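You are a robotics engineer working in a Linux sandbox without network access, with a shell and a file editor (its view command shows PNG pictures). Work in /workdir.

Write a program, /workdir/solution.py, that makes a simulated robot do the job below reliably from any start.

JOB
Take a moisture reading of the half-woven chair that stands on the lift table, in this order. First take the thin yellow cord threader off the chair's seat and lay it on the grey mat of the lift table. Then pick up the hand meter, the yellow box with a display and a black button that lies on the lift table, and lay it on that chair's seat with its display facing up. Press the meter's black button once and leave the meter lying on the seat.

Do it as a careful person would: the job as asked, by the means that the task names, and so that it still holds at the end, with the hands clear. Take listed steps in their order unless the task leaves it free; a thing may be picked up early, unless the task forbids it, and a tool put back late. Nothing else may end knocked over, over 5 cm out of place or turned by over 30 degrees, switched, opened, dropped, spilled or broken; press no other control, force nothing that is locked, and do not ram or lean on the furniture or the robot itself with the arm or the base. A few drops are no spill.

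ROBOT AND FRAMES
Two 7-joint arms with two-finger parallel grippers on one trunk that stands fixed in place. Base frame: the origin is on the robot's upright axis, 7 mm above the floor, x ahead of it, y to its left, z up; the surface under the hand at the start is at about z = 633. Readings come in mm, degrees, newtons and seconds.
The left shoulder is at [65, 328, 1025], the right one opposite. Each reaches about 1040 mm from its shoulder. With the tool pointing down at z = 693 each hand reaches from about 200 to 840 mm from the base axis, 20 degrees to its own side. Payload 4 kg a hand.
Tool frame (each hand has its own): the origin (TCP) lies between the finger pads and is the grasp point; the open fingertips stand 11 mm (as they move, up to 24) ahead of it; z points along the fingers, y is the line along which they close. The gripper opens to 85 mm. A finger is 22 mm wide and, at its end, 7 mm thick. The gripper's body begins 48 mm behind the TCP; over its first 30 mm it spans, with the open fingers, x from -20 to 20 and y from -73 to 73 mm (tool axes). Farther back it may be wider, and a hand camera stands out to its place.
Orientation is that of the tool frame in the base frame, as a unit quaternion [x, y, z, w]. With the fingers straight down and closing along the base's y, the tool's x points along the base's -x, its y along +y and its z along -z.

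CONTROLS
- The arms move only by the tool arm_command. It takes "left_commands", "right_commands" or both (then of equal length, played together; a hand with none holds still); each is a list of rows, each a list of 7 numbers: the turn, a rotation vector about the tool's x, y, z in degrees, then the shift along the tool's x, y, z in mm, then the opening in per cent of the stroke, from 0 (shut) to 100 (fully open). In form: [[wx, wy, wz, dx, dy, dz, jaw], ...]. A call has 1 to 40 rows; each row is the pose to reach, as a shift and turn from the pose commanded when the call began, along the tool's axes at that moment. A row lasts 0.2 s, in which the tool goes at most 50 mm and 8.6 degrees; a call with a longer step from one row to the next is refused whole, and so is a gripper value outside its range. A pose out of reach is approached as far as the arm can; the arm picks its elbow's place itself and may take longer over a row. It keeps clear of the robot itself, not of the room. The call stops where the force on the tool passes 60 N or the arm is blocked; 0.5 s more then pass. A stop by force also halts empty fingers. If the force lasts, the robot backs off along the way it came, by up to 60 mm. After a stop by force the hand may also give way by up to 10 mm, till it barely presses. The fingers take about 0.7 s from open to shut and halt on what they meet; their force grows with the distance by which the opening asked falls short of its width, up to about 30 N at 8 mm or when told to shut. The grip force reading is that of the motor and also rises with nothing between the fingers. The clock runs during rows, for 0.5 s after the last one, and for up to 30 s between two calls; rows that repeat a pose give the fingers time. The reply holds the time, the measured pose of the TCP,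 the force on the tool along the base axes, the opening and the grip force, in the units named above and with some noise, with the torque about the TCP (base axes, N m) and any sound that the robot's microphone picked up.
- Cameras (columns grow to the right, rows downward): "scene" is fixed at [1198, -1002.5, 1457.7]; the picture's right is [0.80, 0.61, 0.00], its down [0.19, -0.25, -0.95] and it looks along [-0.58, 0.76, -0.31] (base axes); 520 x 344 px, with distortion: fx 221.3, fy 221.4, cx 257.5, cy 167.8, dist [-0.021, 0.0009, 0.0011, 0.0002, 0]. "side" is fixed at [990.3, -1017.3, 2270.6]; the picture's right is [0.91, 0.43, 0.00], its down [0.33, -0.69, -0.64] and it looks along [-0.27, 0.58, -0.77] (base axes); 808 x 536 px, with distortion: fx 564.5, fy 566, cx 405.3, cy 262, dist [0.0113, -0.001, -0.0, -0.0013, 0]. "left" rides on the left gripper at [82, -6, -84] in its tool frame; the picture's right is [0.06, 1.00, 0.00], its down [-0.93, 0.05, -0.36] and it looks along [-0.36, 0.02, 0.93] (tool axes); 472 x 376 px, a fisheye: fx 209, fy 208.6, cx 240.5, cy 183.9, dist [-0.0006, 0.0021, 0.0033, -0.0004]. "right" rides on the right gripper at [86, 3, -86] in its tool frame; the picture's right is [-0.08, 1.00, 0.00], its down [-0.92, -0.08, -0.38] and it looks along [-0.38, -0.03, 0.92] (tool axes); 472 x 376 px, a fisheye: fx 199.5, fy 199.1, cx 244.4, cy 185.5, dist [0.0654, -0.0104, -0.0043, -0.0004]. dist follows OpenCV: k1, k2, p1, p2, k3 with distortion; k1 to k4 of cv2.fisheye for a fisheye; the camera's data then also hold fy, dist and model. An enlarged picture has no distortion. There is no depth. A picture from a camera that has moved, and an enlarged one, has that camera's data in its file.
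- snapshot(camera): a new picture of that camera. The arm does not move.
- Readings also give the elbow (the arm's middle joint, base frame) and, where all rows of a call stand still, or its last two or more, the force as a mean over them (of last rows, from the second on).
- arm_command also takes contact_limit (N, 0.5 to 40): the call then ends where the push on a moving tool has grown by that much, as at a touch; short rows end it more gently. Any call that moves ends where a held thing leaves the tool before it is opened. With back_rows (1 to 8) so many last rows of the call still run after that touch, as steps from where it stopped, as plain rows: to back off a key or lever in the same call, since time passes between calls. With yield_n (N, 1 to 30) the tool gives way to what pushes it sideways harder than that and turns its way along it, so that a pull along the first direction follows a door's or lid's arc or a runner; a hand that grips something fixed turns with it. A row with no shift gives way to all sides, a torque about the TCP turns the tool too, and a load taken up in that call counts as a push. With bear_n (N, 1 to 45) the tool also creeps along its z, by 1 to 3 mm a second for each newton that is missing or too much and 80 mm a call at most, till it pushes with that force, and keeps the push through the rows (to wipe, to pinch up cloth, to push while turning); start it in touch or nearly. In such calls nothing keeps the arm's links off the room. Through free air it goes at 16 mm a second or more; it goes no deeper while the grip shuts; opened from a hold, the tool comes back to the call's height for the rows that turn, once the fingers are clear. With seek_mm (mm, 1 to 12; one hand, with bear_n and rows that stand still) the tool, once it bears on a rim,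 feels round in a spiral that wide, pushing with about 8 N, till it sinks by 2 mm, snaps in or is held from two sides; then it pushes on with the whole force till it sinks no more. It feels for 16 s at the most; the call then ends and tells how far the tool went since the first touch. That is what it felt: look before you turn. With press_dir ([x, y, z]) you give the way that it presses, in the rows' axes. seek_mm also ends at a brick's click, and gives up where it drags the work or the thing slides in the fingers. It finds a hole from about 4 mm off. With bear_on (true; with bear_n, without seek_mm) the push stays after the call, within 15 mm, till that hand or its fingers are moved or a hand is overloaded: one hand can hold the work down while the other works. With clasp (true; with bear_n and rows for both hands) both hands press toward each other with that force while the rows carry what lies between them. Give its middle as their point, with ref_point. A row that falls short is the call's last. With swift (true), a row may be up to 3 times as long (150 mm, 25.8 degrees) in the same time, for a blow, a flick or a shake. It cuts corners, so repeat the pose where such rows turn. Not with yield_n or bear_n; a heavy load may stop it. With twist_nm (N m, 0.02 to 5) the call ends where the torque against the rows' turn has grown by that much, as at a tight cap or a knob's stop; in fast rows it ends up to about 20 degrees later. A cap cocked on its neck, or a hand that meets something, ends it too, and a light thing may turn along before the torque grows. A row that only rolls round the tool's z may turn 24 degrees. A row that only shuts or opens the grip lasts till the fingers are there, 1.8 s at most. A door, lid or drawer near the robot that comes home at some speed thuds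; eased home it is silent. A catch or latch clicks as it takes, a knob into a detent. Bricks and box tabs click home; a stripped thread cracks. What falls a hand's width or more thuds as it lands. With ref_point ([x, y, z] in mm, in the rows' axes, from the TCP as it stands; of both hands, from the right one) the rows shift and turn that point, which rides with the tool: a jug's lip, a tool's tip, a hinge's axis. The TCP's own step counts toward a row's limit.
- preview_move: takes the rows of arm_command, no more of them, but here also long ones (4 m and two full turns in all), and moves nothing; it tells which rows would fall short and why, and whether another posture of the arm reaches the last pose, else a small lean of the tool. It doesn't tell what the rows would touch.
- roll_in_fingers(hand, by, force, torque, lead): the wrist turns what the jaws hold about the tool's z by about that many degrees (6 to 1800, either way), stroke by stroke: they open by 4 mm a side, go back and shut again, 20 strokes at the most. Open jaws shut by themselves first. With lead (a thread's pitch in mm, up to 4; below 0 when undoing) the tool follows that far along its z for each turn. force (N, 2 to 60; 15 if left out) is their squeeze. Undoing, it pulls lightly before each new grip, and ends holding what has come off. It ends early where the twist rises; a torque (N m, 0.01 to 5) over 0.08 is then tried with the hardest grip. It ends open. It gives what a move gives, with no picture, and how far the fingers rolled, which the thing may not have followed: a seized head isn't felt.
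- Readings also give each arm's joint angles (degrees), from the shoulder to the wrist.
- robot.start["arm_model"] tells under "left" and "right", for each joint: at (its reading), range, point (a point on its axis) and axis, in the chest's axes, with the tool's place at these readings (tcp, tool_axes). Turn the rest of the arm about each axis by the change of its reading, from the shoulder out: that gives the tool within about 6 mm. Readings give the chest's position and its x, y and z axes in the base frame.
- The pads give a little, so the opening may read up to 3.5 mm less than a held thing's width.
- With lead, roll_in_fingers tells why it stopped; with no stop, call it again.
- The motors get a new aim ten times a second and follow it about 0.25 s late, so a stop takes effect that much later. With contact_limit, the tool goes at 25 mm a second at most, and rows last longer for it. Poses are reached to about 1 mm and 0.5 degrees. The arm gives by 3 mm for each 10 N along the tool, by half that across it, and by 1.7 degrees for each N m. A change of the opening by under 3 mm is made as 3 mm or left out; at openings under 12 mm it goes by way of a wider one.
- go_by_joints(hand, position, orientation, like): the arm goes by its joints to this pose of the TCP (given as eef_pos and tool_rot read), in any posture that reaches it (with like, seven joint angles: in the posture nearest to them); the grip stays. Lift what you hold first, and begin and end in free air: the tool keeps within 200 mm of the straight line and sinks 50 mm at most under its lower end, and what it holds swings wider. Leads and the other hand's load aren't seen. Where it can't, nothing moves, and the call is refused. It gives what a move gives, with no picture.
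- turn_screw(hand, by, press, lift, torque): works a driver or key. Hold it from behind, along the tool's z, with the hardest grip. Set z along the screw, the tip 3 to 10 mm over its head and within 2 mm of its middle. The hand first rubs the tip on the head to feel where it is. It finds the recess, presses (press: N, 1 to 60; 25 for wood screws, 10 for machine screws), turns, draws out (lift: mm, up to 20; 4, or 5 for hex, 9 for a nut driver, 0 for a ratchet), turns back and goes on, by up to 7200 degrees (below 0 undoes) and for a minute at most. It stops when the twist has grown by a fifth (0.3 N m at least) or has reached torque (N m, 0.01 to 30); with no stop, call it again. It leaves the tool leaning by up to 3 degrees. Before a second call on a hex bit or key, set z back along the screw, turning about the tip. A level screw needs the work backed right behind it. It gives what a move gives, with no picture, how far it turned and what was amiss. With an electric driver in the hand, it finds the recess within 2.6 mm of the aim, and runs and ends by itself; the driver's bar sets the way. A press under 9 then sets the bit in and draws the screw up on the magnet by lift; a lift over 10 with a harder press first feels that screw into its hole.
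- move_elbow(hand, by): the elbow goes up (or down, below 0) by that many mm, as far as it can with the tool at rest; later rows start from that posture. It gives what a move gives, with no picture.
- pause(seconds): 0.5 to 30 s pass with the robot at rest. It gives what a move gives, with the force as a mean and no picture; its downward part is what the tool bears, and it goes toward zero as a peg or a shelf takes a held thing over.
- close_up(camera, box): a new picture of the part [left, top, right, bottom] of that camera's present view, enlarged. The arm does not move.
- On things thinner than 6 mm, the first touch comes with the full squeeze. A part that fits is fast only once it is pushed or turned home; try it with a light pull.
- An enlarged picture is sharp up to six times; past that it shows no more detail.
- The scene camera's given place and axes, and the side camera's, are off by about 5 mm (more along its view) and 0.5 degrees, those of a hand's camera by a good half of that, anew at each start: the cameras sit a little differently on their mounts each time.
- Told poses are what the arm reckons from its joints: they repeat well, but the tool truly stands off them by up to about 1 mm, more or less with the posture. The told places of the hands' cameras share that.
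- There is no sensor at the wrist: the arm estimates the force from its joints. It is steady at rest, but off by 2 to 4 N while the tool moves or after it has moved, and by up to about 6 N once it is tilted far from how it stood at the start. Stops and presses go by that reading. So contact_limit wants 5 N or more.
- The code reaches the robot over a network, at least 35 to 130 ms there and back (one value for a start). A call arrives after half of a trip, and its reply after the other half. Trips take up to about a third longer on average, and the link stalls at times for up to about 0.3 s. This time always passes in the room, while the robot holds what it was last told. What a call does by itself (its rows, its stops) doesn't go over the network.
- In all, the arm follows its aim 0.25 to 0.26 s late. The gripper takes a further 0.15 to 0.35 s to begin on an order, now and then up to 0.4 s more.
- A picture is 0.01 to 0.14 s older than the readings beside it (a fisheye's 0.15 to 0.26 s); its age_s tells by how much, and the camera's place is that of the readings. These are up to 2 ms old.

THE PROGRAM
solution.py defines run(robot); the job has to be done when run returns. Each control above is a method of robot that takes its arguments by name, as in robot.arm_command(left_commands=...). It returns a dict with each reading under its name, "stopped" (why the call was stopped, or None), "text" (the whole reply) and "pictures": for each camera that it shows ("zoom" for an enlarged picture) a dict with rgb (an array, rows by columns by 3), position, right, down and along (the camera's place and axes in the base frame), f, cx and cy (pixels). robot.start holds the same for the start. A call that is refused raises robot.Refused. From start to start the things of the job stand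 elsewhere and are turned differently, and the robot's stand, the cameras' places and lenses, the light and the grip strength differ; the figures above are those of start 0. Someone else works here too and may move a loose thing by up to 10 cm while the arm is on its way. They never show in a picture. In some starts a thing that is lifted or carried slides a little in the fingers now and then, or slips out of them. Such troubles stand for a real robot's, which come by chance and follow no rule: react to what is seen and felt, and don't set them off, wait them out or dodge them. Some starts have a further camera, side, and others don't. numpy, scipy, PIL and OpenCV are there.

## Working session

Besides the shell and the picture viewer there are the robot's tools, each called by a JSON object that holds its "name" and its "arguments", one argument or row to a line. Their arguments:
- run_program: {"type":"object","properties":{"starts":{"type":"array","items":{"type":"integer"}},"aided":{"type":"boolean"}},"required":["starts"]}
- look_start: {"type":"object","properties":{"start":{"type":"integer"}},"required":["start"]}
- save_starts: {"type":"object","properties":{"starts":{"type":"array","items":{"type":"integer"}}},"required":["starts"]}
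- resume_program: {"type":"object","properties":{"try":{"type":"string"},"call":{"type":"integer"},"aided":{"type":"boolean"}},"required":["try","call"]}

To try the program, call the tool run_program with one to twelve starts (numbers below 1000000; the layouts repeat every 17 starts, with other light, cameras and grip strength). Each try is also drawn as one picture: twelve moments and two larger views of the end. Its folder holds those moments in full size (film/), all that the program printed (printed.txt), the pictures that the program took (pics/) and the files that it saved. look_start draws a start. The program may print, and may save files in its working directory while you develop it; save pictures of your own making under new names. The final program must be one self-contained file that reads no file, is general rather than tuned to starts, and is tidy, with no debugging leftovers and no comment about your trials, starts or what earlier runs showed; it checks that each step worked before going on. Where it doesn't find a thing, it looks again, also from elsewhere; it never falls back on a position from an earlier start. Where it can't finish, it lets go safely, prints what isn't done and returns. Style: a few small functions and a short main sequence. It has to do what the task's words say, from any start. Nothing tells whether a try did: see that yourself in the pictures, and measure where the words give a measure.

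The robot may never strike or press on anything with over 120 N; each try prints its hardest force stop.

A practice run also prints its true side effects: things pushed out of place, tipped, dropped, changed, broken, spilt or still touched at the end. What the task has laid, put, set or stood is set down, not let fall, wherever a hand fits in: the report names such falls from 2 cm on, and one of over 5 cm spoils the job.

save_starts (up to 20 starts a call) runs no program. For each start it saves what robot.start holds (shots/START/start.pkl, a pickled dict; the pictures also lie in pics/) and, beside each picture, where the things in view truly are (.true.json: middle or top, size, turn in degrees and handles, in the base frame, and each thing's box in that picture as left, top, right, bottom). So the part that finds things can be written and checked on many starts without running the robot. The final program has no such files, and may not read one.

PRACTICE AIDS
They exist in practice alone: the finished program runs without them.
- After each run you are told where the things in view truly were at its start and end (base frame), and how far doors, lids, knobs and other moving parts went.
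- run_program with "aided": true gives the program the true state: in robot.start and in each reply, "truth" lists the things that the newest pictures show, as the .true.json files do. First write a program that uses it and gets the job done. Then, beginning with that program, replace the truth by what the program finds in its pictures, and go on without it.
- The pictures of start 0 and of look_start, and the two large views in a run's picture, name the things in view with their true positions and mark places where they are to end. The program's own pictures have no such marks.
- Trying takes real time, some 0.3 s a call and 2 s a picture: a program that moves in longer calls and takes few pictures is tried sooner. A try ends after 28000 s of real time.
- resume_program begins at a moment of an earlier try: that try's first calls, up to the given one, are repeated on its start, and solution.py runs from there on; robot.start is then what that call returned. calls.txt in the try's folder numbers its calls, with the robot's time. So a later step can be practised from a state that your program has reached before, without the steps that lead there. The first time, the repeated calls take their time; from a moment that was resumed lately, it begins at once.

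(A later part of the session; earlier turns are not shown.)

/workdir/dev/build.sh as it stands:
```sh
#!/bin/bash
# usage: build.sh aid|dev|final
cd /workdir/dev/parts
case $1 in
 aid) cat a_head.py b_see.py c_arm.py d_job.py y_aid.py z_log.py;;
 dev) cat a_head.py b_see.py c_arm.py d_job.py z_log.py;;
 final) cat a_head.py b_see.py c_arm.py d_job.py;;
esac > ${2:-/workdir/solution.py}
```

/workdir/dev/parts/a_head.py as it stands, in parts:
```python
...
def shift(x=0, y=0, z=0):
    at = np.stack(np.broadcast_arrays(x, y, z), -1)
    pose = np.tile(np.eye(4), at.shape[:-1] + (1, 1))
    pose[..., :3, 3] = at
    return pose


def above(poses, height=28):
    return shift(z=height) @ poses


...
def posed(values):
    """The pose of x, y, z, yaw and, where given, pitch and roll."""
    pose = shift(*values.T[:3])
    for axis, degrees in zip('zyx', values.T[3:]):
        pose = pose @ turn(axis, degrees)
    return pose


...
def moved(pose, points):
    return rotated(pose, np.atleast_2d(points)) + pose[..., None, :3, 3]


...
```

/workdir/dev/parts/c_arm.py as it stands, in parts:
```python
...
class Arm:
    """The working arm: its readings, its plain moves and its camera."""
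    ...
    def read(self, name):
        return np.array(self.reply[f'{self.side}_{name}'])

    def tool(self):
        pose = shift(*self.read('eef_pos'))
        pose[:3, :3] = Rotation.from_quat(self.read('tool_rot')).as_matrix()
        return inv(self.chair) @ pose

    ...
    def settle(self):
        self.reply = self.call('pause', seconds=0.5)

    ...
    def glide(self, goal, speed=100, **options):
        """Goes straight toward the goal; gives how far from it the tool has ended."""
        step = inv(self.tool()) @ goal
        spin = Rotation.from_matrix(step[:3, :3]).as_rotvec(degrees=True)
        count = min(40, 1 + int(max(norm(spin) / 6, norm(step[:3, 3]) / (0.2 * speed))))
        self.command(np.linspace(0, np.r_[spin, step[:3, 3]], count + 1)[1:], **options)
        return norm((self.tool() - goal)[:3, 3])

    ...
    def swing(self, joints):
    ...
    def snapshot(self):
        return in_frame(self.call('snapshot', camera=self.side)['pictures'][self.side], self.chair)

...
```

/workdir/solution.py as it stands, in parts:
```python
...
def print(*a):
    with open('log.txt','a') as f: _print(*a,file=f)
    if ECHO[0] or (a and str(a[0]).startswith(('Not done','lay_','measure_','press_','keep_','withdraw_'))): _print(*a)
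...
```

```bash
cd /workdir; for r in 028_start20409 027_start208 028_start24494; do echo == $r; grep -B7 -A3 "left the tool" runs/$r/log.txt | cut -c1-220; done; grep -l "left the tool" runs/*/log.txt | wc -l; ls runs/*/log.txt | wc -l; grep -H "left the tool" runs/*/log.txt | grep -v "^[^ ]*: stopped" | cut -c1-200
```

```text
== 028_start20409
67 t=96.7 cpu=0.2 arm_c p=[360.3 115.2  58.4] z=[ -7. -34. -94.] gap=78.1 F=[-0.9 -1.5  1.2] q=[124 -78 122  70  49  77 127]  
   fit meter zoom [ 362.7  126.3   13.  -101.6] 1.03 [81 74 66] err 
70 t=100.6 cpu=0.2 arm_c p=[361.2 118.4  31. ] z=[ -7. -33. -94.] gap=78.1 F=[-0.7 -0.2 -0.2] q=[125 -81 123  69  50  75 128]  
71 t=102.7 cpu=0.0 arm_c p=[361.3 118.3  31.1] z=[ -7. -33. -94.] gap=49.9 F=[-0.7  0.7  0.5] q=[125 -81 123  69  50  75 128]  
72 t=104.6 cpu=0.0 arm_c p=[360.9 118.6  58.1] z=[ -7. -33. -94.] gap=49.9 F=[-0.2  1.5 -0.6] q=[124 -78 122  69  49  77 128]  
73 t=105.7 cpu=0.0 arm_c p=[365.8 129.3 113. ] z=[ -7. -33. -94.] gap=49.9 F=[-0.8  0.7 -1. ] q=[124 -74 120  67  46  83 129]  
   fit meter zoom [ 367.8  136.7   94.9 -101.8] 1.02 [73 68 72] err 
76 t=108.1 cpu=0.7 go_by p=[358.2 116.2 251.9] z=[  1. -28. -96.] gap=39.0 F=[0.5 1.8 3. ] q=[126 -61 115  66  42  94 121] 21.0 stopped (right hand): the held thing left the tool; the commanded pose is now the measured o
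lay_meter_on_seat: stopped (right hand): the held thing left the tool; the commanded pose is now the measured one
77 t=109.2 cpu=0.0 pause p=[360.8 116.4 245. ] z=[  1. -29. -96.] gap=0.0 F=[-1.   0.4  0.6] q=[126 -62 116  66  42  94 121]  
78 t=111.1 cpu=0.0 arm_c p=[360.8 116.4 244.8] z=[  1. -29. -96.] gap=78.1 F=[-0.9  0.4  0.6] q=[126 -62 116  66  42  94 121]  
   fit meter view [ 339.3  134.9   13.  -139.4] 1.00 [76 72 58] err 
== 027_start208
   fit meter zoom [326.4 103.6  13.   89.4] 1.01 [73 64 70] err [ 1.4  0.3  0.1 -0.7]
62 t=97.1 cpu=0.2 arm_c p=[326.4 125.4  30. ] z=[  0. -34. -94.] gap=77.9 F=[-0.1  1.3 -1.6] q=[131 -90 105  68  66  86 120]  
63 t=99.1 cpu=0.0 arm_c p=[326.3 125.3  31.1] z=[ -1. -34. -94.] gap=50.0 F=[0.6 1.2 0.2] q=[131 -90 105  68  66  86 120]  
64 t=100.3 cpu=0.0 arm_c p=[326.7 125.3  58.9] z=[ -1. -34. -94.] gap=50.0 F=[ 0.4  0.9 -0.5] q=[130 -87 104  69  64  88 120]  
65 t=101.4 cpu=0.0 arm_c p=[326.2 138.1 112.6] z=[  0. -34. -94.] gap=50.0 F=[ 0.4  0.5 -0.9] q=[132 -83 101  66  62  93 122]  
   fit meter zoom [328.6 117.2  94.3  90.9] 1.01 [70 34 77] err [1.8 1.2 0.4 0.8]
68 t=104.7 cpu=0.7 go_by p=[346.2 134.3 329.8] z=[-15. -22. -96.] gap=50.0 F=[-0.8  1.   0.8] q=[123 -63  91  68  49  98  87] 0.0 
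69 t=106.2 cpu=0.0 go_by p=[338.5 125.1 371.7] z=[-19. -21. -96.] gap=10.1 F=[-0.1  1.2  0.6] q=[122 -61  86  67  48 101  79] 34.0 heard: thud, click | stopped (right hand): the held thing left the tool; the commanded po
lay_meter_on_seat: stopped (right hand): the held thing left the tool; the commanded pose is now the measured one
70 t=108.7 cpu=0.5 go_by p=[323.9  71.2 510.7] z=[-11.  -7. -99.] gap=0.0 F=[-1.  -1.5  0.8] q=[127 -43  89  59  41 110  53] 1.0 
71 t=110.5 cpu=0.0 go_by p=[261.4  32.5 574.6] z=[-21.   7. -97.] gap=0.0 F=[-1.5 -0.9  0.9] q=[131 -38  82  58  43 106  32] 1.0 
72 t=112.4 cpu=0.0 go_by p=[146.   -9.4 552.1] z=[-34.   0. -94.] gap=0.0 F=[-0.8  0.9  1.2] q=[144 -40  88  59  40  95  12] 1.0 
== 028_start24494
62 t=92.7 cpu=0.0 go_by p=[345.5 141.4 111.9] z=[-18. -29. -94.] gap=78.0 F=[ 0.5 -1.5  1.7] q=[ 156  -71  107  117   90   84 -150] 1.0 
   fit meter zoom [327.2 109.8  13.   57.9] 0.99 [81 53 75] err 
65 t=94.5 cpu=0.2 arm_c p=[337.9 128.3  58.7] z=[-18. -29. -94.] gap=78.0 F=[-0.9 -4.1  1.3] q=[ 156  -77  112  116   98   82 -151]  
   fit meter zoom [326.8 107.7  13.   57.9] 0.97 [73 67 65] err 
68 t=98.5 cpu=0.2 arm_c p=[337.7 125.7  30. ] z=[-19. -28. -94.] gap=78.0 F=[-0.7 -2.3  3.1] q=[ 156  -80  115  116  102   81 -153]  
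69 t=100.5 cpu=0.0 arm_c p=[338.  125.8  30.3] z=[-18. -28. -94.] gap=50.0 F=[-0.5 -3.1  2.4] q=[ 156  -80  115  116  102   81 -153]  
70 t=101.7 cpu=0.0 arm_c p=[338.4 125.4  58.6] z=[-18. -28. -94.] gap=50.0 F=[ 0.6 -2.4 -0.7] q=[ 155  -77  112  117   98   82 -151]  
71 t=102.8 cpu=0.0 arm_c p=[345.  143.  112.6] z=[-18. -29. -94.] gap=39.2 F=[ 0.4 -2.6  0.5] q=[ 157  -71  106  117   90   85 -150]  stopped in row 3 (left hand): the held thing left the tool; the commanded pose is now 
72 t=103.5 cpu=0.0 arm_c p=[344.9 142.2 112.7] z=[-18. -29. -94.] gap=0.0 F=[ 0.2 -3.1  1.4] q=[ 157  -71  106  117   90   85 -150]  
lay_meter_on_seat: the meter has not stayed in the fingers
73 t=104.6 cpu=0.0 pause p=[344.8 142.2 112.7] z=[-18. -29. -94.] gap=0.0 F=[ 0.1 -3.1  1.2] q=[ 157  -71  106  117   90   85 -150]  
11
95
runs/010_start9/log.txt:29 t=46.2 cpu=0.0 arm_c p=[-81.6 107.5 485.8] z=[-72.  45. -52.] gap=0.0 F=[-0.1  1.2 -1.8] q=[149 -41 117  82  70  26 -19]  stopped in row 2 (right hand): the held thing left 
runs/011_start16/log.txt:77 t=110.5 cpu=0.0 arm_c p=[371.9 140.9  58.6] z=[  1. -34. -94.] gap=19.5 F=[ 1.2 -0.8  1.6] q=[129 -79 129  58  45  81 147]  stopped in row 3 (right hand): the held thing le
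runs/012_start15/log.txt:78 t=105.6 cpu=0.0 arm_c p=[377.8  62.5  57.2] z=[-18.   1. -98.] gap=39.1 F=[ 0.2  0.8 -1.4] q=[104 -66 130 104  63  40  33]  stopped in row 3 (right hand): the held thing le
runs/015_start228/log.txt:107 t=143.5 cpu=0.0 arm_c p=[328.   50.   57.6] z=[  3. -17. -99.] gap=36.0 F=[ 0.   0.4 -0.1] q=[117 -73 120 103  67  62 115]  stopped in row 3 (right hand): the held thing 
runs/016_start237/log.txt:72 t=104.5 cpu=0.0 arm_c p=[374.9 119.2  63.2] z=[  0. -34. -94.] gap=32.8 F=[-2.4 -1.5  0.5] q=[126 -81 120  64  54  83 141]  stopped in row 1 (right hand): the held thing l
runs/026_start14289/log.txt:97 t=136.2 cpu=0.0 arm_c p=[362.5 118.   59.5] z=[ -7. -33. -94.] gap=36.0 F=[ 0.1 -1.2 -2. ] q=[122 -81 116  71  55  80 124]  stopped in row 3 (right hand): the held thing
runs/026_start215/log.txt:27 t=44.5 cpu=0.0 arm_c p=[-87.5 106.4 462.1] z=[-66.  51. -55.] gap=21.1 F=[4.  1.1 2.7] q=[154 -47 119  74  82  34 -47]  stopped in row 1 (right hand): the held thing left 
runs/027_start208/log.txt:69 t=106.2 cpu=0.0 go_by p=[338.5 125.1 371.7] z=[-19. -21. -96.] gap=10.1 F=[-0.1  1.2  0.6] q=[122 -61  86  67  48 101  79] 34.0 heard: thud, click | stopped (right hand): 
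runs/028_start20409/log.txt:76 t=108.1 cpu=0.7 go_by p=[358.2 116.2 251.9] z=[  1. -28. -96.] gap=39.0 F=[0.5 1.8 3. ] q=[126 -61 115  66  42  94 121] 21.0 stopped (right hand): the held thing left th
runs/028_start21429/log.txt:74 t=102.1 cpu=0.8 go_by p=[334.  103.  342.4] z=[-11. -27. -96.] gap=22.4 F=[-2.3  2.9 -0.1] q=[121 -62  95  64  46 103  91] 1.0 heard: click, thud | stopped (right hand):
runs/028_start24494/log.txt:71 t=102.8 cpu=0.0 arm_c p=[345.  143.  112.6] z=[-18. -29. -94.] gap=39.2 F=[ 0.4 -2.6  0.5] q=[ 157  -71  106  117   90   85 -150]  stopped in row 3 (left hand): the held
```

```bash
cd /workdir; ls runs/028_start21429 runs/028_start21429/pics | head -80; cat runs/028_start21429/printed.txt | tail -20 | cut -c1-200; sed -n 66,80p runs/028_start21429/calls.txt | cut -c1-250
```

```text
runs/028_start21429:
calls.txt
film
film.png
log.pkl
log.txt
pics
printed.txt
solution.py

runs/028_start21429/pics:
000_left.json
000_left.png
000_right.json
000_right.png
000_scene.json
000_scene.png
000_side.json
000_side.png
004_right.json
004_right.png
009_right.json
009_right.png
021_right.json
021_right.png
023_right.json
023_right.png
024_zoom.json
024_zoom.png
029_right.json
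029_right.png
030_zoom.json
030_zoom.png
033_right.json
033_right.png
034_zoom.json
034_zoom.png
041_right.json
041_right.png
042_zoom.json
042_zoom.png
047_right.json
047_right.png
048_zoom.json
048_zoom.png
059_right.json
059_right.png
060_zoom.json
060_zoom.png
064_right.json
064_right.png
065_zoom.json
065_zoom.png
070_right.json
070_right.png
071_zoom.json
071_zoom.png
073_right.json
073_right.png
074_zoom.json
074_zoom.png
077_right.json
077_right.png
078_zoom.json
078_zoom.png
080_right.json
080_right.png
081_zoom.json
081_zoom.png
087_right.json
087_right.png
088_zoom.json
088_zoom.png
093_right.json
093_right.png
094_zoom.json
094_zoom.png
099_right.json
099_right.png
100_zoom.json
lay_meter_on_seat: stopped (right hand): the held thing left the tool; the commanded pose is now the measured one
lay_meter_on_seat: the meter is not to be seen
lay_meter_on_seat: the meter is not to be seen
lay_meter_on_seat: the meter is not to be seen
lay_meter_on_seat: the meter is not to be seen
lay_meter_on_seat: the meter is not to be seen
Not done: lay meter on seat, press button, keep meter on seat
66 89.8 s snapshot
67 89.9 s close_up
68 93.7 s arm_command
69 95.7 s arm_command
70 96.9 s arm_command
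71 98.2 s arm_command
72 98.3 s snapshot
73 98.3 s close_up
74 102.1 s go_by_joints
75 103.1 s pause
76 105.1 s arm_command
77 105.1 s snapshot
78 105.8 s close_up
79 108.2 s go_by_joints
80 110.4 s go_by_joints
```

```bash
cd /workdir; ls runs/028_start21429/pics | grep png | tr '\n' ' ' | cut -c1-1500; echo; grep -n "snapshot\|close_up" runs/028_start21429/calls.txt | head -40 | tr '\n' ';'; cat dev/probe_tail.py; cat dev/mont.py; cat dev/parts/z_log.py
```

```text
000_left.png 000_right.png 000_scene.png 000_side.png 004_right.png 009_right.png 021_right.png 023_right.png 024_zoom.png 029_right.png 030_zoom.png 033_right.png 034_zoom.png 041_right.png 042_zoom.png 047_right.png 048_zoom.png 059_right.png 060_zoom.png 064_right.png 065_zoom.png 070_right.png 071_zoom.png 073_right.png 074_zoom.png 077_right.png 078_zoom.png 080_right.png 081_zoom.png 087_right.png 088_zoom.png 093_right.png 094_zoom.png 099_right.png 100_zoom.png 101_zoom.png 102_zoom.png 103_zoom.png 104_zoom.png 105_zoom.png 106_zoom.png 109_right.png 110_zoom.png 111_zoom.png 112_zoom.png 113_zoom.png 118_right.png 119_zoom.png 120_zoom.png 121_zoom.png 122_zoom.png 123_zoom.png 124_zoom.png 125_zoom.png 126_zoom.png 128_right.png 129_zoom.png 130_zoom.png 131_zoom.png 133_zoom.png 134_zoom.png 135_zoom.png 136_zoom.png 137_zoom.png 141_right.png 142_zoom.png 143_zoom.png 144_zoom.png 145_zoom.png 146_zoom.png 147_zoom.png 148_zoom.png 152_right.png 153_zoom.png 155_zoom.png 156_zoom.png 157_zoom.png 158_zoom.png 159_zoom.png 160_zoom.png 162_right.png 163_zoom.png 168_right.png 169_zoom.png 170_zoom.png 171_zoom.png 172_zoom.png 173_zoom.png 174_zoom.png 175_zoom.png 176_zoom.png 178_right.png 179_zoom.png 180_zoom.png 181_zoom.png 182_zoom.png 183_zoom.png 184_zoom.png 185_zoom.png 186_zoom.png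 189_right.png 190_zoom.png 191_zoom.png 192_zoom.png 193_zoom.png 194_zoom.png 195_zoom.png 196_zoom.png 198_right.png 199_zoom.png 200_zoom.png 201_zoom.png 202_zoom.png 20

3:3 10.3 s snapshot;7:7 15.0 s snapshot;16:16 32.0 s snapshot;18:18 33.9 s snapshot;19:19 34.1 s close_up;23:23 40.2 s snapshot;24:24 40.3 s close_up;26:26 41.9 s snapshot;27:27 42.0 s close_up;33:33 50.8 s snapshot;34:34 50.8 s close_up;38:38 58.9 s snapshot;39:39 58.9 s close_up;48:48 73.8 s snapshot;49:49 73.8 s close_up;52:52 76.6 s snapshot;53:53 77.0 s close_up;57:57 82.8 s snapshot;58:58 83.3 s close_up;60:60 85.3 s snapshot;61:61 85.4 s close_up;63:63 88.1 s snapshot;64:64 88.2 s close_up;66:66 89.8 s snapshot;67:67 89.9 s close_up;72:72 98.3 s snapshot;73:73 98.3 s close_up;77:77 105.1 s snapshot;78:78 105.8 s close_up;82:82 112.2 s snapshot;83:83 112.5 s close_up;84:84 112.7 s close_up;85:85 112.8 s close_up;86:86 113.1 s close_up;87:87 113.4 s close_up;88:88 113.5 s close_up;89:89 113.8 s close_up;91:91 117.0 s snapshot;92:92 117.1 s close_up;93:93 117.1 s close_up;
def run(robot):
    np.set_printoptions(suppress=True,precision=1,linewidth=200)
    chair=posed(np.array([673.8,-199.1,642.7,-131.2]))
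    s=robot.start
    def tool(r):
        p=shift(*r['right_eef_pos']);p[:3,:3]=Rotation.from_quat(r['right_tool_rot']).as_matrix();return inv(chair)@p
    T=tool(s)
    print(T[:3,3],(T[:3,2]*100).round(),'y',(T[:3,1]*100).round(),s['right_finger_gap'],s['right_force'],s['right_torque'],s['stopped'])
    tr={}
    for cam in ('scene','side','right'):
        v=in_frame(robot.snapshot(camera=cam)['pictures'][cam],chair)
        c=moved(T,(0,0,-20 if cam!='right' else 15))[0]
        rim=project(v,c+(140 if cam!='right' else 55)*unit(grid(*[(-1,0,1)]*3)))
        lo,hi=np.clip([rim.min(0),rim.max(0)],0,v['rgb'].shape[1::-1]).astype(int)
        r=robot.close_up(camera=cam,box=[*lo.tolist(),*hi.tolist()])
        tr.update({t['name']:t for t in r.get('truth',[])})
    for n,t in tr.items():
        if n in('cord threader','half-woven chair','moisture meter'): print(n,moved(inv(chair),t['centre'])[0],t['yaw']+131.2,t['size'],t.get('foot_top_z'))
import sys,cv2,numpy as np,os
def mont(files,out,cols=3,w=None):
    ims=[cv2.imread(f) if isinstance(f,str) else f for f in files]
    if w: ims=[cv2.resize(i,(w,int(i.shape[0]*w/i.shape[1])),interpolation=cv2.INTER_AREA if w<i.shape[1] else cv2.INTER_CUBIC) for i in ims]
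    H=max(i.shape[0] for i in ims);W=max(i.shape[1] for i in ims)
    rows=(len(ims)+cols-1)//cols
    M=np.zeros((rows*H,cols*W,3),np.uint8)
    for k,i in enumerate(ims):
        y,x=k//cols*H,k%cols*W
        M[y:y+i.shape[0],x:x+i.shape[1]]=i
        if isinstance(files[k],str): cv2.putText(M,os.path.basename(files[k])[:-4],(x+3,y+14),0,.45,(0,255,0),1)
    cv2.imwrite(out,M)
if __name__=='__main__':
    mont(sys.argv[4:],sys.argv[1],int(sys.argv[2]),int(sys.argv[3]))

# ======== development wrapper ========
import time,pickle
np.set_printoptions(suppress=True,precision=1,linewidth=200)
_print=print
def print(*a):
    with open('log.txt','a') as f: _print(*a,file=f)
    if ECHO[0] or (a and str(a[0]).startswith(('Not done','lay_','measure_','press_','keep_','withdraw_'))): _print(*a)
ECHO=[False];NOSIDE=False
class Logged:
    def __init__(s,r):
        s.r=r;s.start=r.start;s.Refused=r.Refused;s.n=0;s.T={t['name']:t for t in r.start.get('truth',[])};s.arm=None;s.t=time.process_time();s.log=[];s.old={}
    def __getattr__(s,name):
        f=getattr(s.r,name)
        def call(**kw):
            cpu=time.process_time()-s.t
            try: out=f(**kw)
            except s.r.Refused as e:
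                print('REFUSED',name,e);raise
            s.n+=1;s.t=time.process_time()
            s.T.update({t['name']:t for t in out.get('truth',[])})
            a=s.arm
            if a is not None:
                if 'clock' in out:
                    old,a.reply=a.reply,out
                    extra=[l for l in out['text'].split('\n') if not l.startswith(('clock','left','right','chest'))]
                    print(f"{s.n} t={out['clock']} cpu={cpu:.1f} {name[:5]} p={a.tool()[:3,3]} z={(a.tool()[:3,2]*100).round()} gap={a.read('finger_gap')} F={a.read('force')} q={a.read('joint angles').round().astype(int)}",(np.abs(a.read('joint angles')-kw['like']).max().round() if 'like' in kw else ''),' | '.join(extra)[:200])
                    for th in (THREADER,METER)*(name=='arm_command'):
                        try: P=true_pose(s.T,np.eye(4),th)
                        except KeyError: continue
                        H=inv(a.chair@a.tool())@P;o=s.old.get(th.name)
                        if o is None or (norm(P[:3,3]-o[0][:3,3])>7 and norm(H[:3,3]-o[1][:3,3])>3):
                            if o is not None: print('   true',th.name,(inv(a.chair)@P)[:3,3],'in hand',H[:3,3])
                        s.old[th.name]=(P,H)
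                    a.reply=old
                else:
                    for c,p in out['pictures'].items():
                        s.log.append(dict(n=s.n,cam=c,pic={k:v for k,v in p.items() if k!='rgb'},truth=dict(s.T),tool=a.tool(),chair=a.chair,gap=float(a.read('finger_gap')),tag=TAG[0]))
                        pickle.dump(s.log,open('log.pkl','wb'))
            return out
        return call
TAG=['survey']
_init=Arm.__init__
def _i(self,robot,*a):
    _init(self,robot,*a);robot.arm=self
Arm.__init__=_i
def true_pose(T,chair,thing):
    if thing is THREADER:
        t=T['cord threader'];return inv(chair)@shift(*t['centre'])@turn('z',t['yaw'])@shift(-.3*t['size'][0])
    t=T['moisture meter'];return inv(chair)@shift(*t['centre'])@turn('z',t['yaw']+90)@shift(-7)
_fit=fit_thing
def fit_thing(picture,thing,pool):
    row,plain=_fit(picture,thing,pool);L=LOG[0];err=''
    if L is None: return row,plain
    try: T=true_pose(L.T,L.arm.chair,thing);err=np.r_[row[:3]-T[:3,3],(row[3]-heading(T[:3,0])+180)%360-180]
    except KeyError: pass
    print('   fit',thing.name,'zoom' if 'dist' not in picture else 'view',row[:4],'%.2f'%row[4],(plain*100).round().astype(int),'err',err)
    if L.log: L.log[-1].update(fit=row,tag=thing.name,plain=plain);pickle.dump(L.log,open('log.pkl','wb'))
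    return row,plain
LOG=[None]
_run=run
def run(robot):
    L=LOG[0]=Logged(robot)
    if NOSIDE: L.start=dict(L.start,pictures={k:v for k,v in L.start['pictures'].items() if k!='side'})
    try: _run(L)
    except Exception as e:
        import traceback;print(traceback.format_exc());_print('CRASH',repr(e))
    finally:
        c=L.T.get('half-woven chair')
        if L.arm: print('chair',L.arm.chair[:3,3],np.degrees(np.arctan2(L.arm.chair[1,0],L.arm.chair[0,0])).round(1),c and (c['centre'][:2],c['foot_top_z'][0],c['yaw']))
```

```bash
cd /workdir; P=runs/028_start21429/pics; python dev/mont.py tmp/m.png 3 470 $P/080_right.png $P/081_zoom.png $P/087_right.png $P/088_zoom.png $P/093_right.png $P/094_zoom.png $P/099_right.png $P/100_zoom.png $P/109_right.png
```

```text
(no output)
```

View /workdir/tmp/m.png

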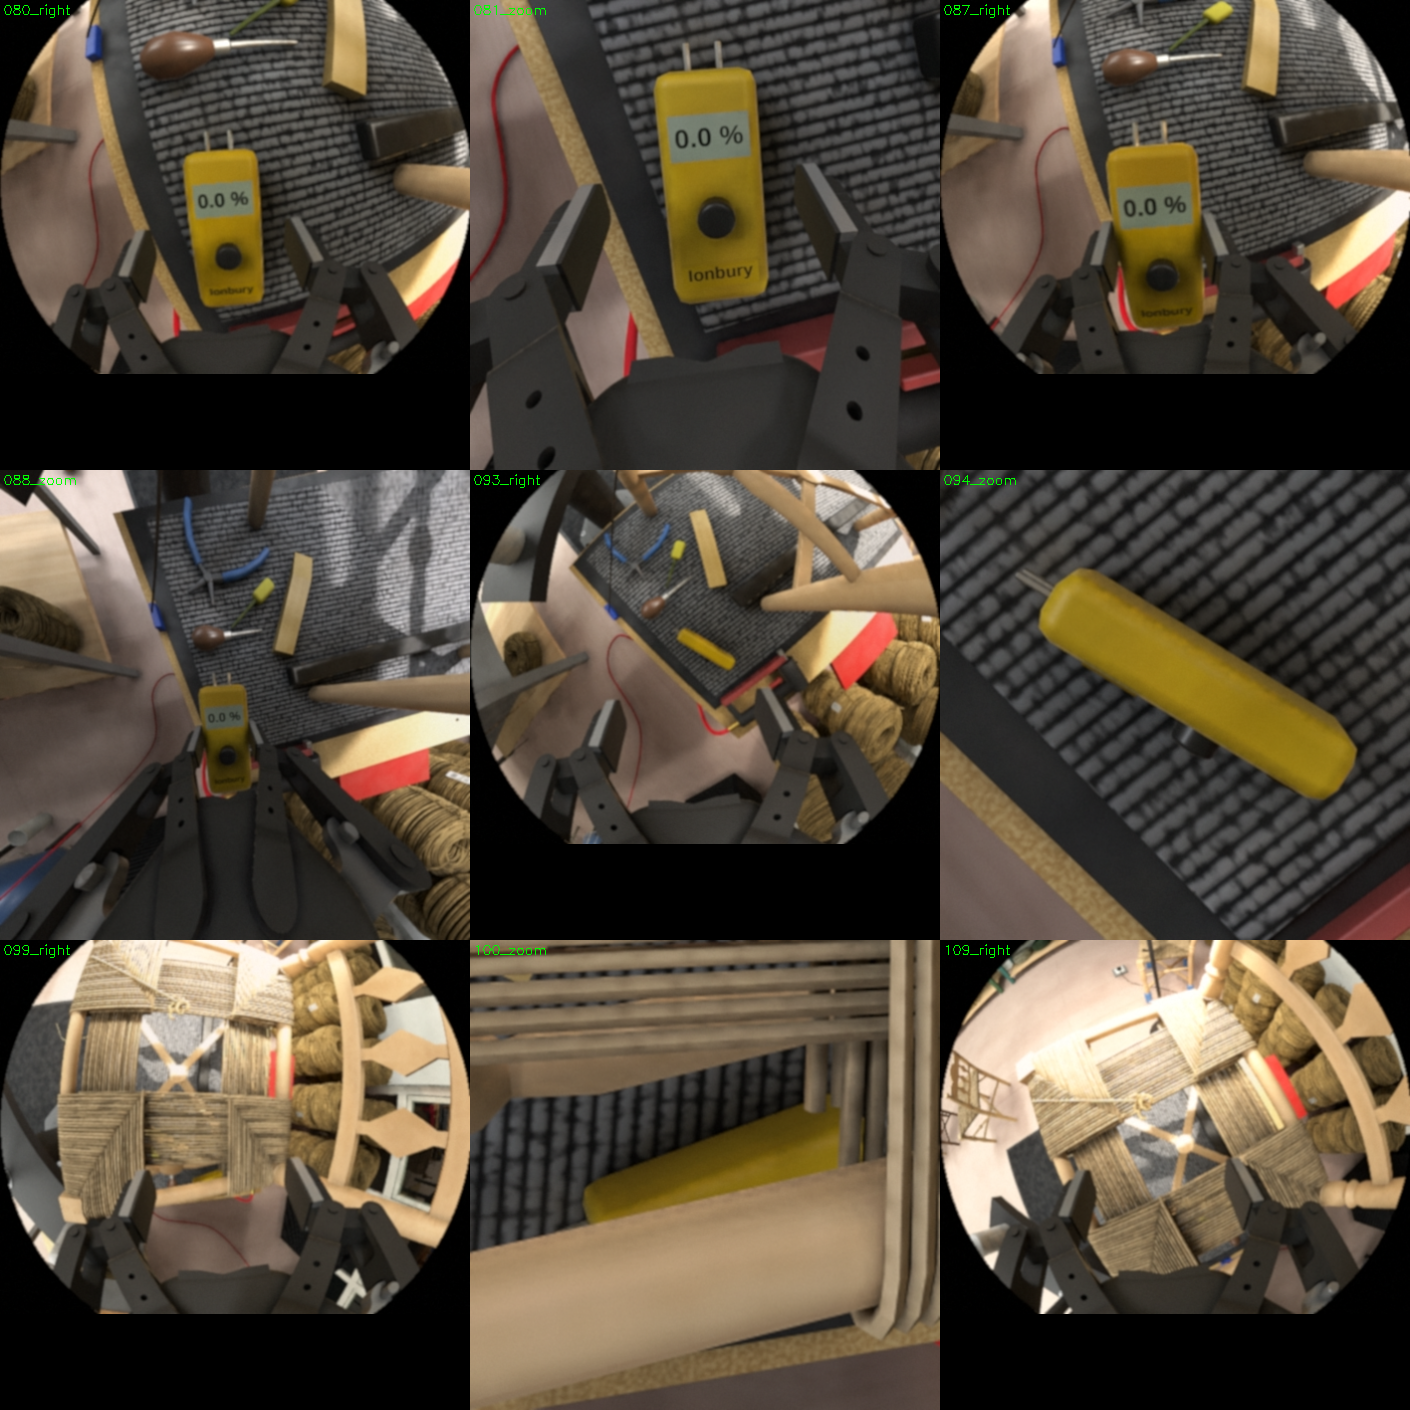

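```bash
cd /workdir/dev; tail -1 ../runs/028_start21429/log.txt; tail -1 ../runs/028_start20409/log.txt; cat > probe2.py <<'EOF'

def run(robot):
    np.set_printoptions(suppress=True,precision=1,linewidth=200)
    chair=posed(np.array(CHAIR))
    arm=Arm(robot,'right',chair);arm.opening=0
    def show(tag):
        r=robot.snapshot(camera='right')
        t={t['name']:t for t in r.get('truth',[])}.get('moisture meter')
        T=arm.tool()
        if t:
            c=moved(inv(chair),t['centre'])[0]
            print(tag,arm.reply['clock'],'tool',T[:3,3],'gap',arm.read('finger_gap'),arm.read('finger_force'),'meter',c,'in hand',moved(inv(T),c)[0],t['size'],t.get('foot_top_z'),round(t['yaw'],1),arm.reply['stopped'])
        else: print(tag,'none')
        return t
    t=show('grip');print(t)
    arm.glide(above(arm.tool()),50);show('lift')
    arm.glide(above(arm.tool(),12)@shift(z=-45));show('wait')
    q0=arm.read('joint angles');q1=np.array([121,-62,95,64,46,103,91.])
    for f in (1,):
        try: arm.swing(q0+(q1-q0)*f)
        except Trouble as e: print(e)
        show('swing')
    for k in range(3):
        arm.settle();show('rest')
EOF
C=$(tail -1 ../runs/028_start21429/log.txt | python -c "
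import sys,re
print([float(x) for x in re.findall(r'-?\d+\.?\d*',sys.stdin.read())[:4]])")
(cat parts/a_head.py parts/b_see.py parts/c_arm.py parts/d_job.py; echo "CHAIR=$C"; cat probe2.py) > ../solution.py; grep -n "^CHAIR" ../solution.py
```

```text
chair [ 672.9 -200.   642.5] -131.2 None
chair [ 679.3 -200.7  642.8] -131.5 None
857:CHAIR=[672.9, -200.0, 642.5, -131.2]
```

{"name": "resume_program", "arguments": {
  "try": "028_start21429",
  "call": 69,
  "aided": true
}}

```text
start 21429: the program ran to its end; ended at 104 s after 13 calls; force stops 0; side effects: meter is still touched; picture: runs/029_start21429/film.png
truly, at the start (base frame, mm): cord threader middle [813.0, -231.0, 1090.0], turned -120.0 degrees; lift table mat top [605.0, -147.0, 642.0], turned -134.0 degrees; moisture meter middle [526.0, -545.0, 655.0], turned 37.0 degrees; half-woven chair middle [677.0, -200.0, 1037.0], turned -131.0 degrees; moisture meter read button middle [536.0, -559.0, 674.0], slid to -0.0 (shut 0.0, open 4.0); dark tie cord middle [382.0, -383.0, 796.0]
truly, at the end (base frame, mm): cord threader middle [455.0, -365.0, 649.0], turned -99.0 degrees; lift table mat top [605.0, -147.0, 642.0], turned -134.0 degrees; moisture meter middle [529.0, -520.0, 962.0], turned 11.0 degrees; half-woven chair middle [677.0, -200.0, 1037.0], turned -131.0 degrees; moisture meter read button middle [534.0, -536.0, 981.0], slid to -0.0 (shut 0.0, open 4.0); dark tie cord middle [382.0, -383.0, 796.0]; awl middle [455.0, -436.0, 656.0], turned 40.0 degrees; air stapler middle [669.0, -612.0, 655.0], turned -134.0 degrees; air stapler trigger middle [702.0, -584.0, 653.0], slid to -0.0 (shut 0.0, open 6.0); packing wedge middle [517.0, -317.0, 651.0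], turned 111.0 degrees; pliers middle [396.0, -345.0, 648.0], turned -112.0 degrees; blue pliers handle middle [327.0, -344.0, 648.0], turned to 62.0 degrees (shut 0.0, open 110.0)
truly, parts that move: moisture meter read button slides from 0 (shut) to 4 (open) mm: -0 at the start, -0 to -0 on the way, -0 at the end; air stapler trigger slides from 0 (shut) to 6 (open) mm: -0 at the start, -0 to -0 on the way, -0 at the end; blue pliers handle turns from 0 (shut) to 110 (open) degrees: 62 at the start, 62 to 62 on the way, 62 at the end; lift table platform slides from -200 (shut) to 120 (open) mm: -0 at the start, -0 to -0 on the way, -0 at the end; lift table outer arms turns from -30 (shut) to 25 (open) degrees: -0 at the start, -0 to -0 on the way, -0 at the end; lift table inner arms turns from -60 (shut) to 50 (open) degrees: -0 at the start, -0 to -0 on the way, -0 at the end; lift table pump pedal turns from 0 (shut) to 30 (open) degrees: -0 at the start, -0 to -0 on the way, -0 at the end
grip 95.7 tool [361.7 119.6  30.1] gap 50.1 42.9 meter [361.2 115.7  12.5] in hand [-2.4 -0.4 17.9] [50.0, 134.0, 26.0] [642.0, 668.0] 38.0 None
{'name': 'moisture meter', 'centre': [522.0, -548.0, 655.0], 'size': [50.0, 134.0, 26.0], 'yaw': 38.0, 'tilt': 0, 'foot_top_z': [642.0, 668.0]}
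lift 96.9 tool [362.1 119.1  57.7] gap 50.1 43.4 meter [361.2 115.7  40.5] in hand [-2.6  0.1 17.4] [50.0, 134.0, 26.0] [670.0, 696.0] 38.0 None
wait 98.4 tool [364.6 134.7 112.2] gap 50.1 43.2 meter [363.7 131.1  94.5] in hand [-2.6  0.1 17.9] [50.0, 134.0, 26.0] [724.0, 750.0] 38.0 None
swing 101.1 tool [336.6 106.1 339. ] gap 50.1 43.8 meter [335.6 102.5 321.5] in hand [-1.7 -0.1 17.8] [50.0, 134.0, 26.0] [945.0, 983.0] 11.0 None
rest 102.2 tool [336.4 106.1 338.5] gap 50.1 43.9 meter [335.6 102.5 319.5] in hand [-2.2 -0.2 19.2] [50.0, 134.0, 26.0] [945.0, 979.0] 11.0 None
rest 103.3 tool [336.4 106.1 338.5] gap 50.1 43.7 meter [335.6 102.5 319.5] in hand [-2.2 -0.2 19.2] [50.0, 134.0, 26.0] [945.0, 979.0] 11.0 None
rest 104.4 tool [336.4 106.1 338.5] gap 50.1 43.2 meter [335.6 102.5 319.5] in hand [-2.2 -0.2 19.2] [50.0, 134.0, 26.0] [945.0, 979.0] 11.0 None
```

```bash
cd /workdir/dev; ./build.sh dev; tail -3 ../solution.py | cut -c1-100
```

```text
    finally:
        c=L.T.get('half-woven chair')
        if L.arm: print('chair',L.arm.chair[:3,3],np.degrees(np.arctan2(L.arm.chair[1,0],L.arm.chair
```

{"name": "run_program", "arguments": {
  "starts": [20409,21429,208],
  "aided": true
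}}

```text
start 20409: the program ran to its end; ended at 147 s after 105 calls; force stops 0; side effects: none; picture: runs/030_start20409/film.png
truly, at the start (base frame, mm): cord threader middle [813.0, -231.0, 1090.0], turned -120.0 degrees; lift table mat top [605.0, -147.0, 642.0], turned -134.0 degrees; moisture meter middle [526.0, -545.0, 655.0], turned 37.0 degrees; half-woven chair middle [677.0, -200.0, 1037.0], turned -131.0 degrees; moisture meter read button middle [536.0, -559.0, 674.0], slid to -0.0 (shut 0.0, open 4.0); dark tie cord middle [382.0, -383.0, 796.0]
truly, at the end (base frame, mm): cord threader middle [477.0, -364.0, 649.0], turned -49.0 degrees; lift table mat top [605.0, -147.0, 642.0], turned -134.0 degrees; moisture meter middle [605.0, -267.0, 1094.0], turned -41.0 degrees; half-woven chair middle [677.0, -200.0, 1037.0], turned -131.0 degrees; moisture meter read button middle [594.0, -280.0, 1113.0], slid to -0.0 (shut 0.0, open 4.0); dark tie cord middle [382.0, -383.0, 796.0]
truly, parts that move: moisture meter read button slides from 0 (shut) to 4 (open) mm: -0 at the start, -0 to 4 on the way, -0 at the end; blue pliers handle turns from 0 (shut) to 110 (open) degrees: 62 at the start, 62 to 62 on the way, 62 at the end; air stapler trigger slides from 0 (shut) to 6 (open) mm: -0 at the start, -0 to -0 on the way, -0 at the end; lift table platform slides from -200 (shut) to 120 (open) mm: -0 at the start, -0 to -0 on the way, -0 at the end; lift table outer arms turns from -30 (shut) to 25 (open) degrees: -0 at the start, -0 to -0 on the way, -0 at the end; lift table inner arms turns from -60 (shut) to 50 (open) degrees: -0 at the start, -0 to -0 on the way, -0 at the end; lift table pump pedal turns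 from 0 (shut) to 30 (open) degrees: -0 at the start, -0 to -0 on the way, -0 at the end

start 21429: the program ran to its end; ended at 160 s after 112 calls; force stops 0; side effects: none; picture: runs/030_start21429/film.png
truly, at the start (base frame, mm): cord threader middle [813.0, -231.0, 1090.0], turned -120.0 degrees; lift table mat top [605.0, -147.0, 642.0], turned -134.0 degrees; moisture meter middle [526.0, -545.0, 655.0], turned 37.0 degrees; half-woven chair middle [677.0, -200.0, 1037.0], turned -131.0 degrees; moisture meter read button middle [536.0, -559.0, 674.0], slid to -0.0 (shut 0.0, open 4.0); dark tie cord middle [382.0, -383.0, 796.0]
truly, at the end (base frame, mm): cord threader middle [468.0, -357.0, 649.0], turned -101.0 degrees; lift table mat top [605.0, -147.0, 642.0], turned -134.0 degrees; moisture meter middle [603.0, -271.0, 1094.0], turned -42.0 degrees; half-woven chair middle [677.0, -200.0, 1037.0], turned -131.0 degrees; moisture meter read button middle [591.0, -283.0, 1113.0], slid to -0.0 (shut 0.0, open 4.0); dark tie cord middle [382.0, -383.0, 796.0]
truly, parts that move: moisture meter read button slides from 0 (shut) to 4 (open) mm: -0 at the start, -0 to 4 on the way, -0 at the end; blue pliers handle turns from 0 (shut) to 110 (open) degrees: 62 at the start, 62 to 62 on the way, 62 at the end; air stapler trigger slides from 0 (shut) to 6 (open) mm: -0 at the start, -0 to -0 on the way, -0 at the end; lift table platform slides from -200 (shut) to 120 (open) mm: -0 at the start, -0 to -0 on the way, -0 at the end; lift table outer arms turns from -30 (shut) to 25 (open) degrees: -0 at the start, -0 to -0 on the way, -0 at the end; lift table inner arms turns from -60 (shut) to 50 (open) degrees: -0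 at the start, -0 to -0 on the way, -0 at the end; lift table pump pedal turns from 0 (shut) to 30 (open) degrees: -0 at the start, -0 to -0 on the way, -0 at the end

start 208: the program ran to its end; ended at 174 s after 127 calls; force stops 0; side effects: none; picture: runs/030_start208/film.png
truly, at the start (base frame, mm): cord threader middle [828.0, -177.0, 1092.0], turned -122.0 degrees; lift table mat top [622.0, -88.0, 644.0], turned -135.0 degrees; moisture meter middle [551.0, -455.0, 657.0], turned -133.0 degrees; half-woven chair middle [693.0, -142.0, 1039.0], turned -133.0 degrees; moisture meter read button middle [539.0, -443.0, 675.0], slid to -0.0 (shut 0.0, open 4.0); dark tie cord middle [393.0, -317.0, 798.0]
truly, at the end (base frame, mm): cord threader middle [496.0, -296.0, 651.0], turned -52.0 degrees; lift table mat top [622.0, -88.0, 644.0], turned -135.0 degrees; moisture meter middle [608.0, -219.0, 1096.0], turned 136.0 degrees; half-woven chair middle [693.0, -142.0, 1039.0], turned -133.0 degrees; moisture meter read button middle [619.0, -207.0, 1114.0], slid to -0.0 (shut 0.0, open 4.0); dark tie cord middle [393.0, -317.0, 798.0]
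truly, parts that move: moisture meter read button slides from 0 (shut) to 4 (open) mm: -0 at the start, -0 to 4 on the way, -0 at the end; blue pliers handle turns from 0 (shut) to 110 (open) degrees: 62 at the start, 62 to 62 on the way, 62 at the end; air stapler trigger slides from 0 (shut) to 6 (open) mm: -0 at the start, -0 to -0 on the way, -0 at the end; lift table platform slides from -200 (shut) to 120 (open) mm: -0 at the start, -0 to -0 on the way, -0 at the end; lift table outer arms turns from -30 (shut) to 25 (open) degrees: -0 at the start, -0 to -0 on the way, -0 at the end; lift table release valve turns from 0 (shut) to 90 (open) degrees: 0 at the start, 0 to 0 on the way, 0 at the end
lay_meter_on_seat: stopped (right hand): the held thing left the tool; the commanded pose is now the measured one
```

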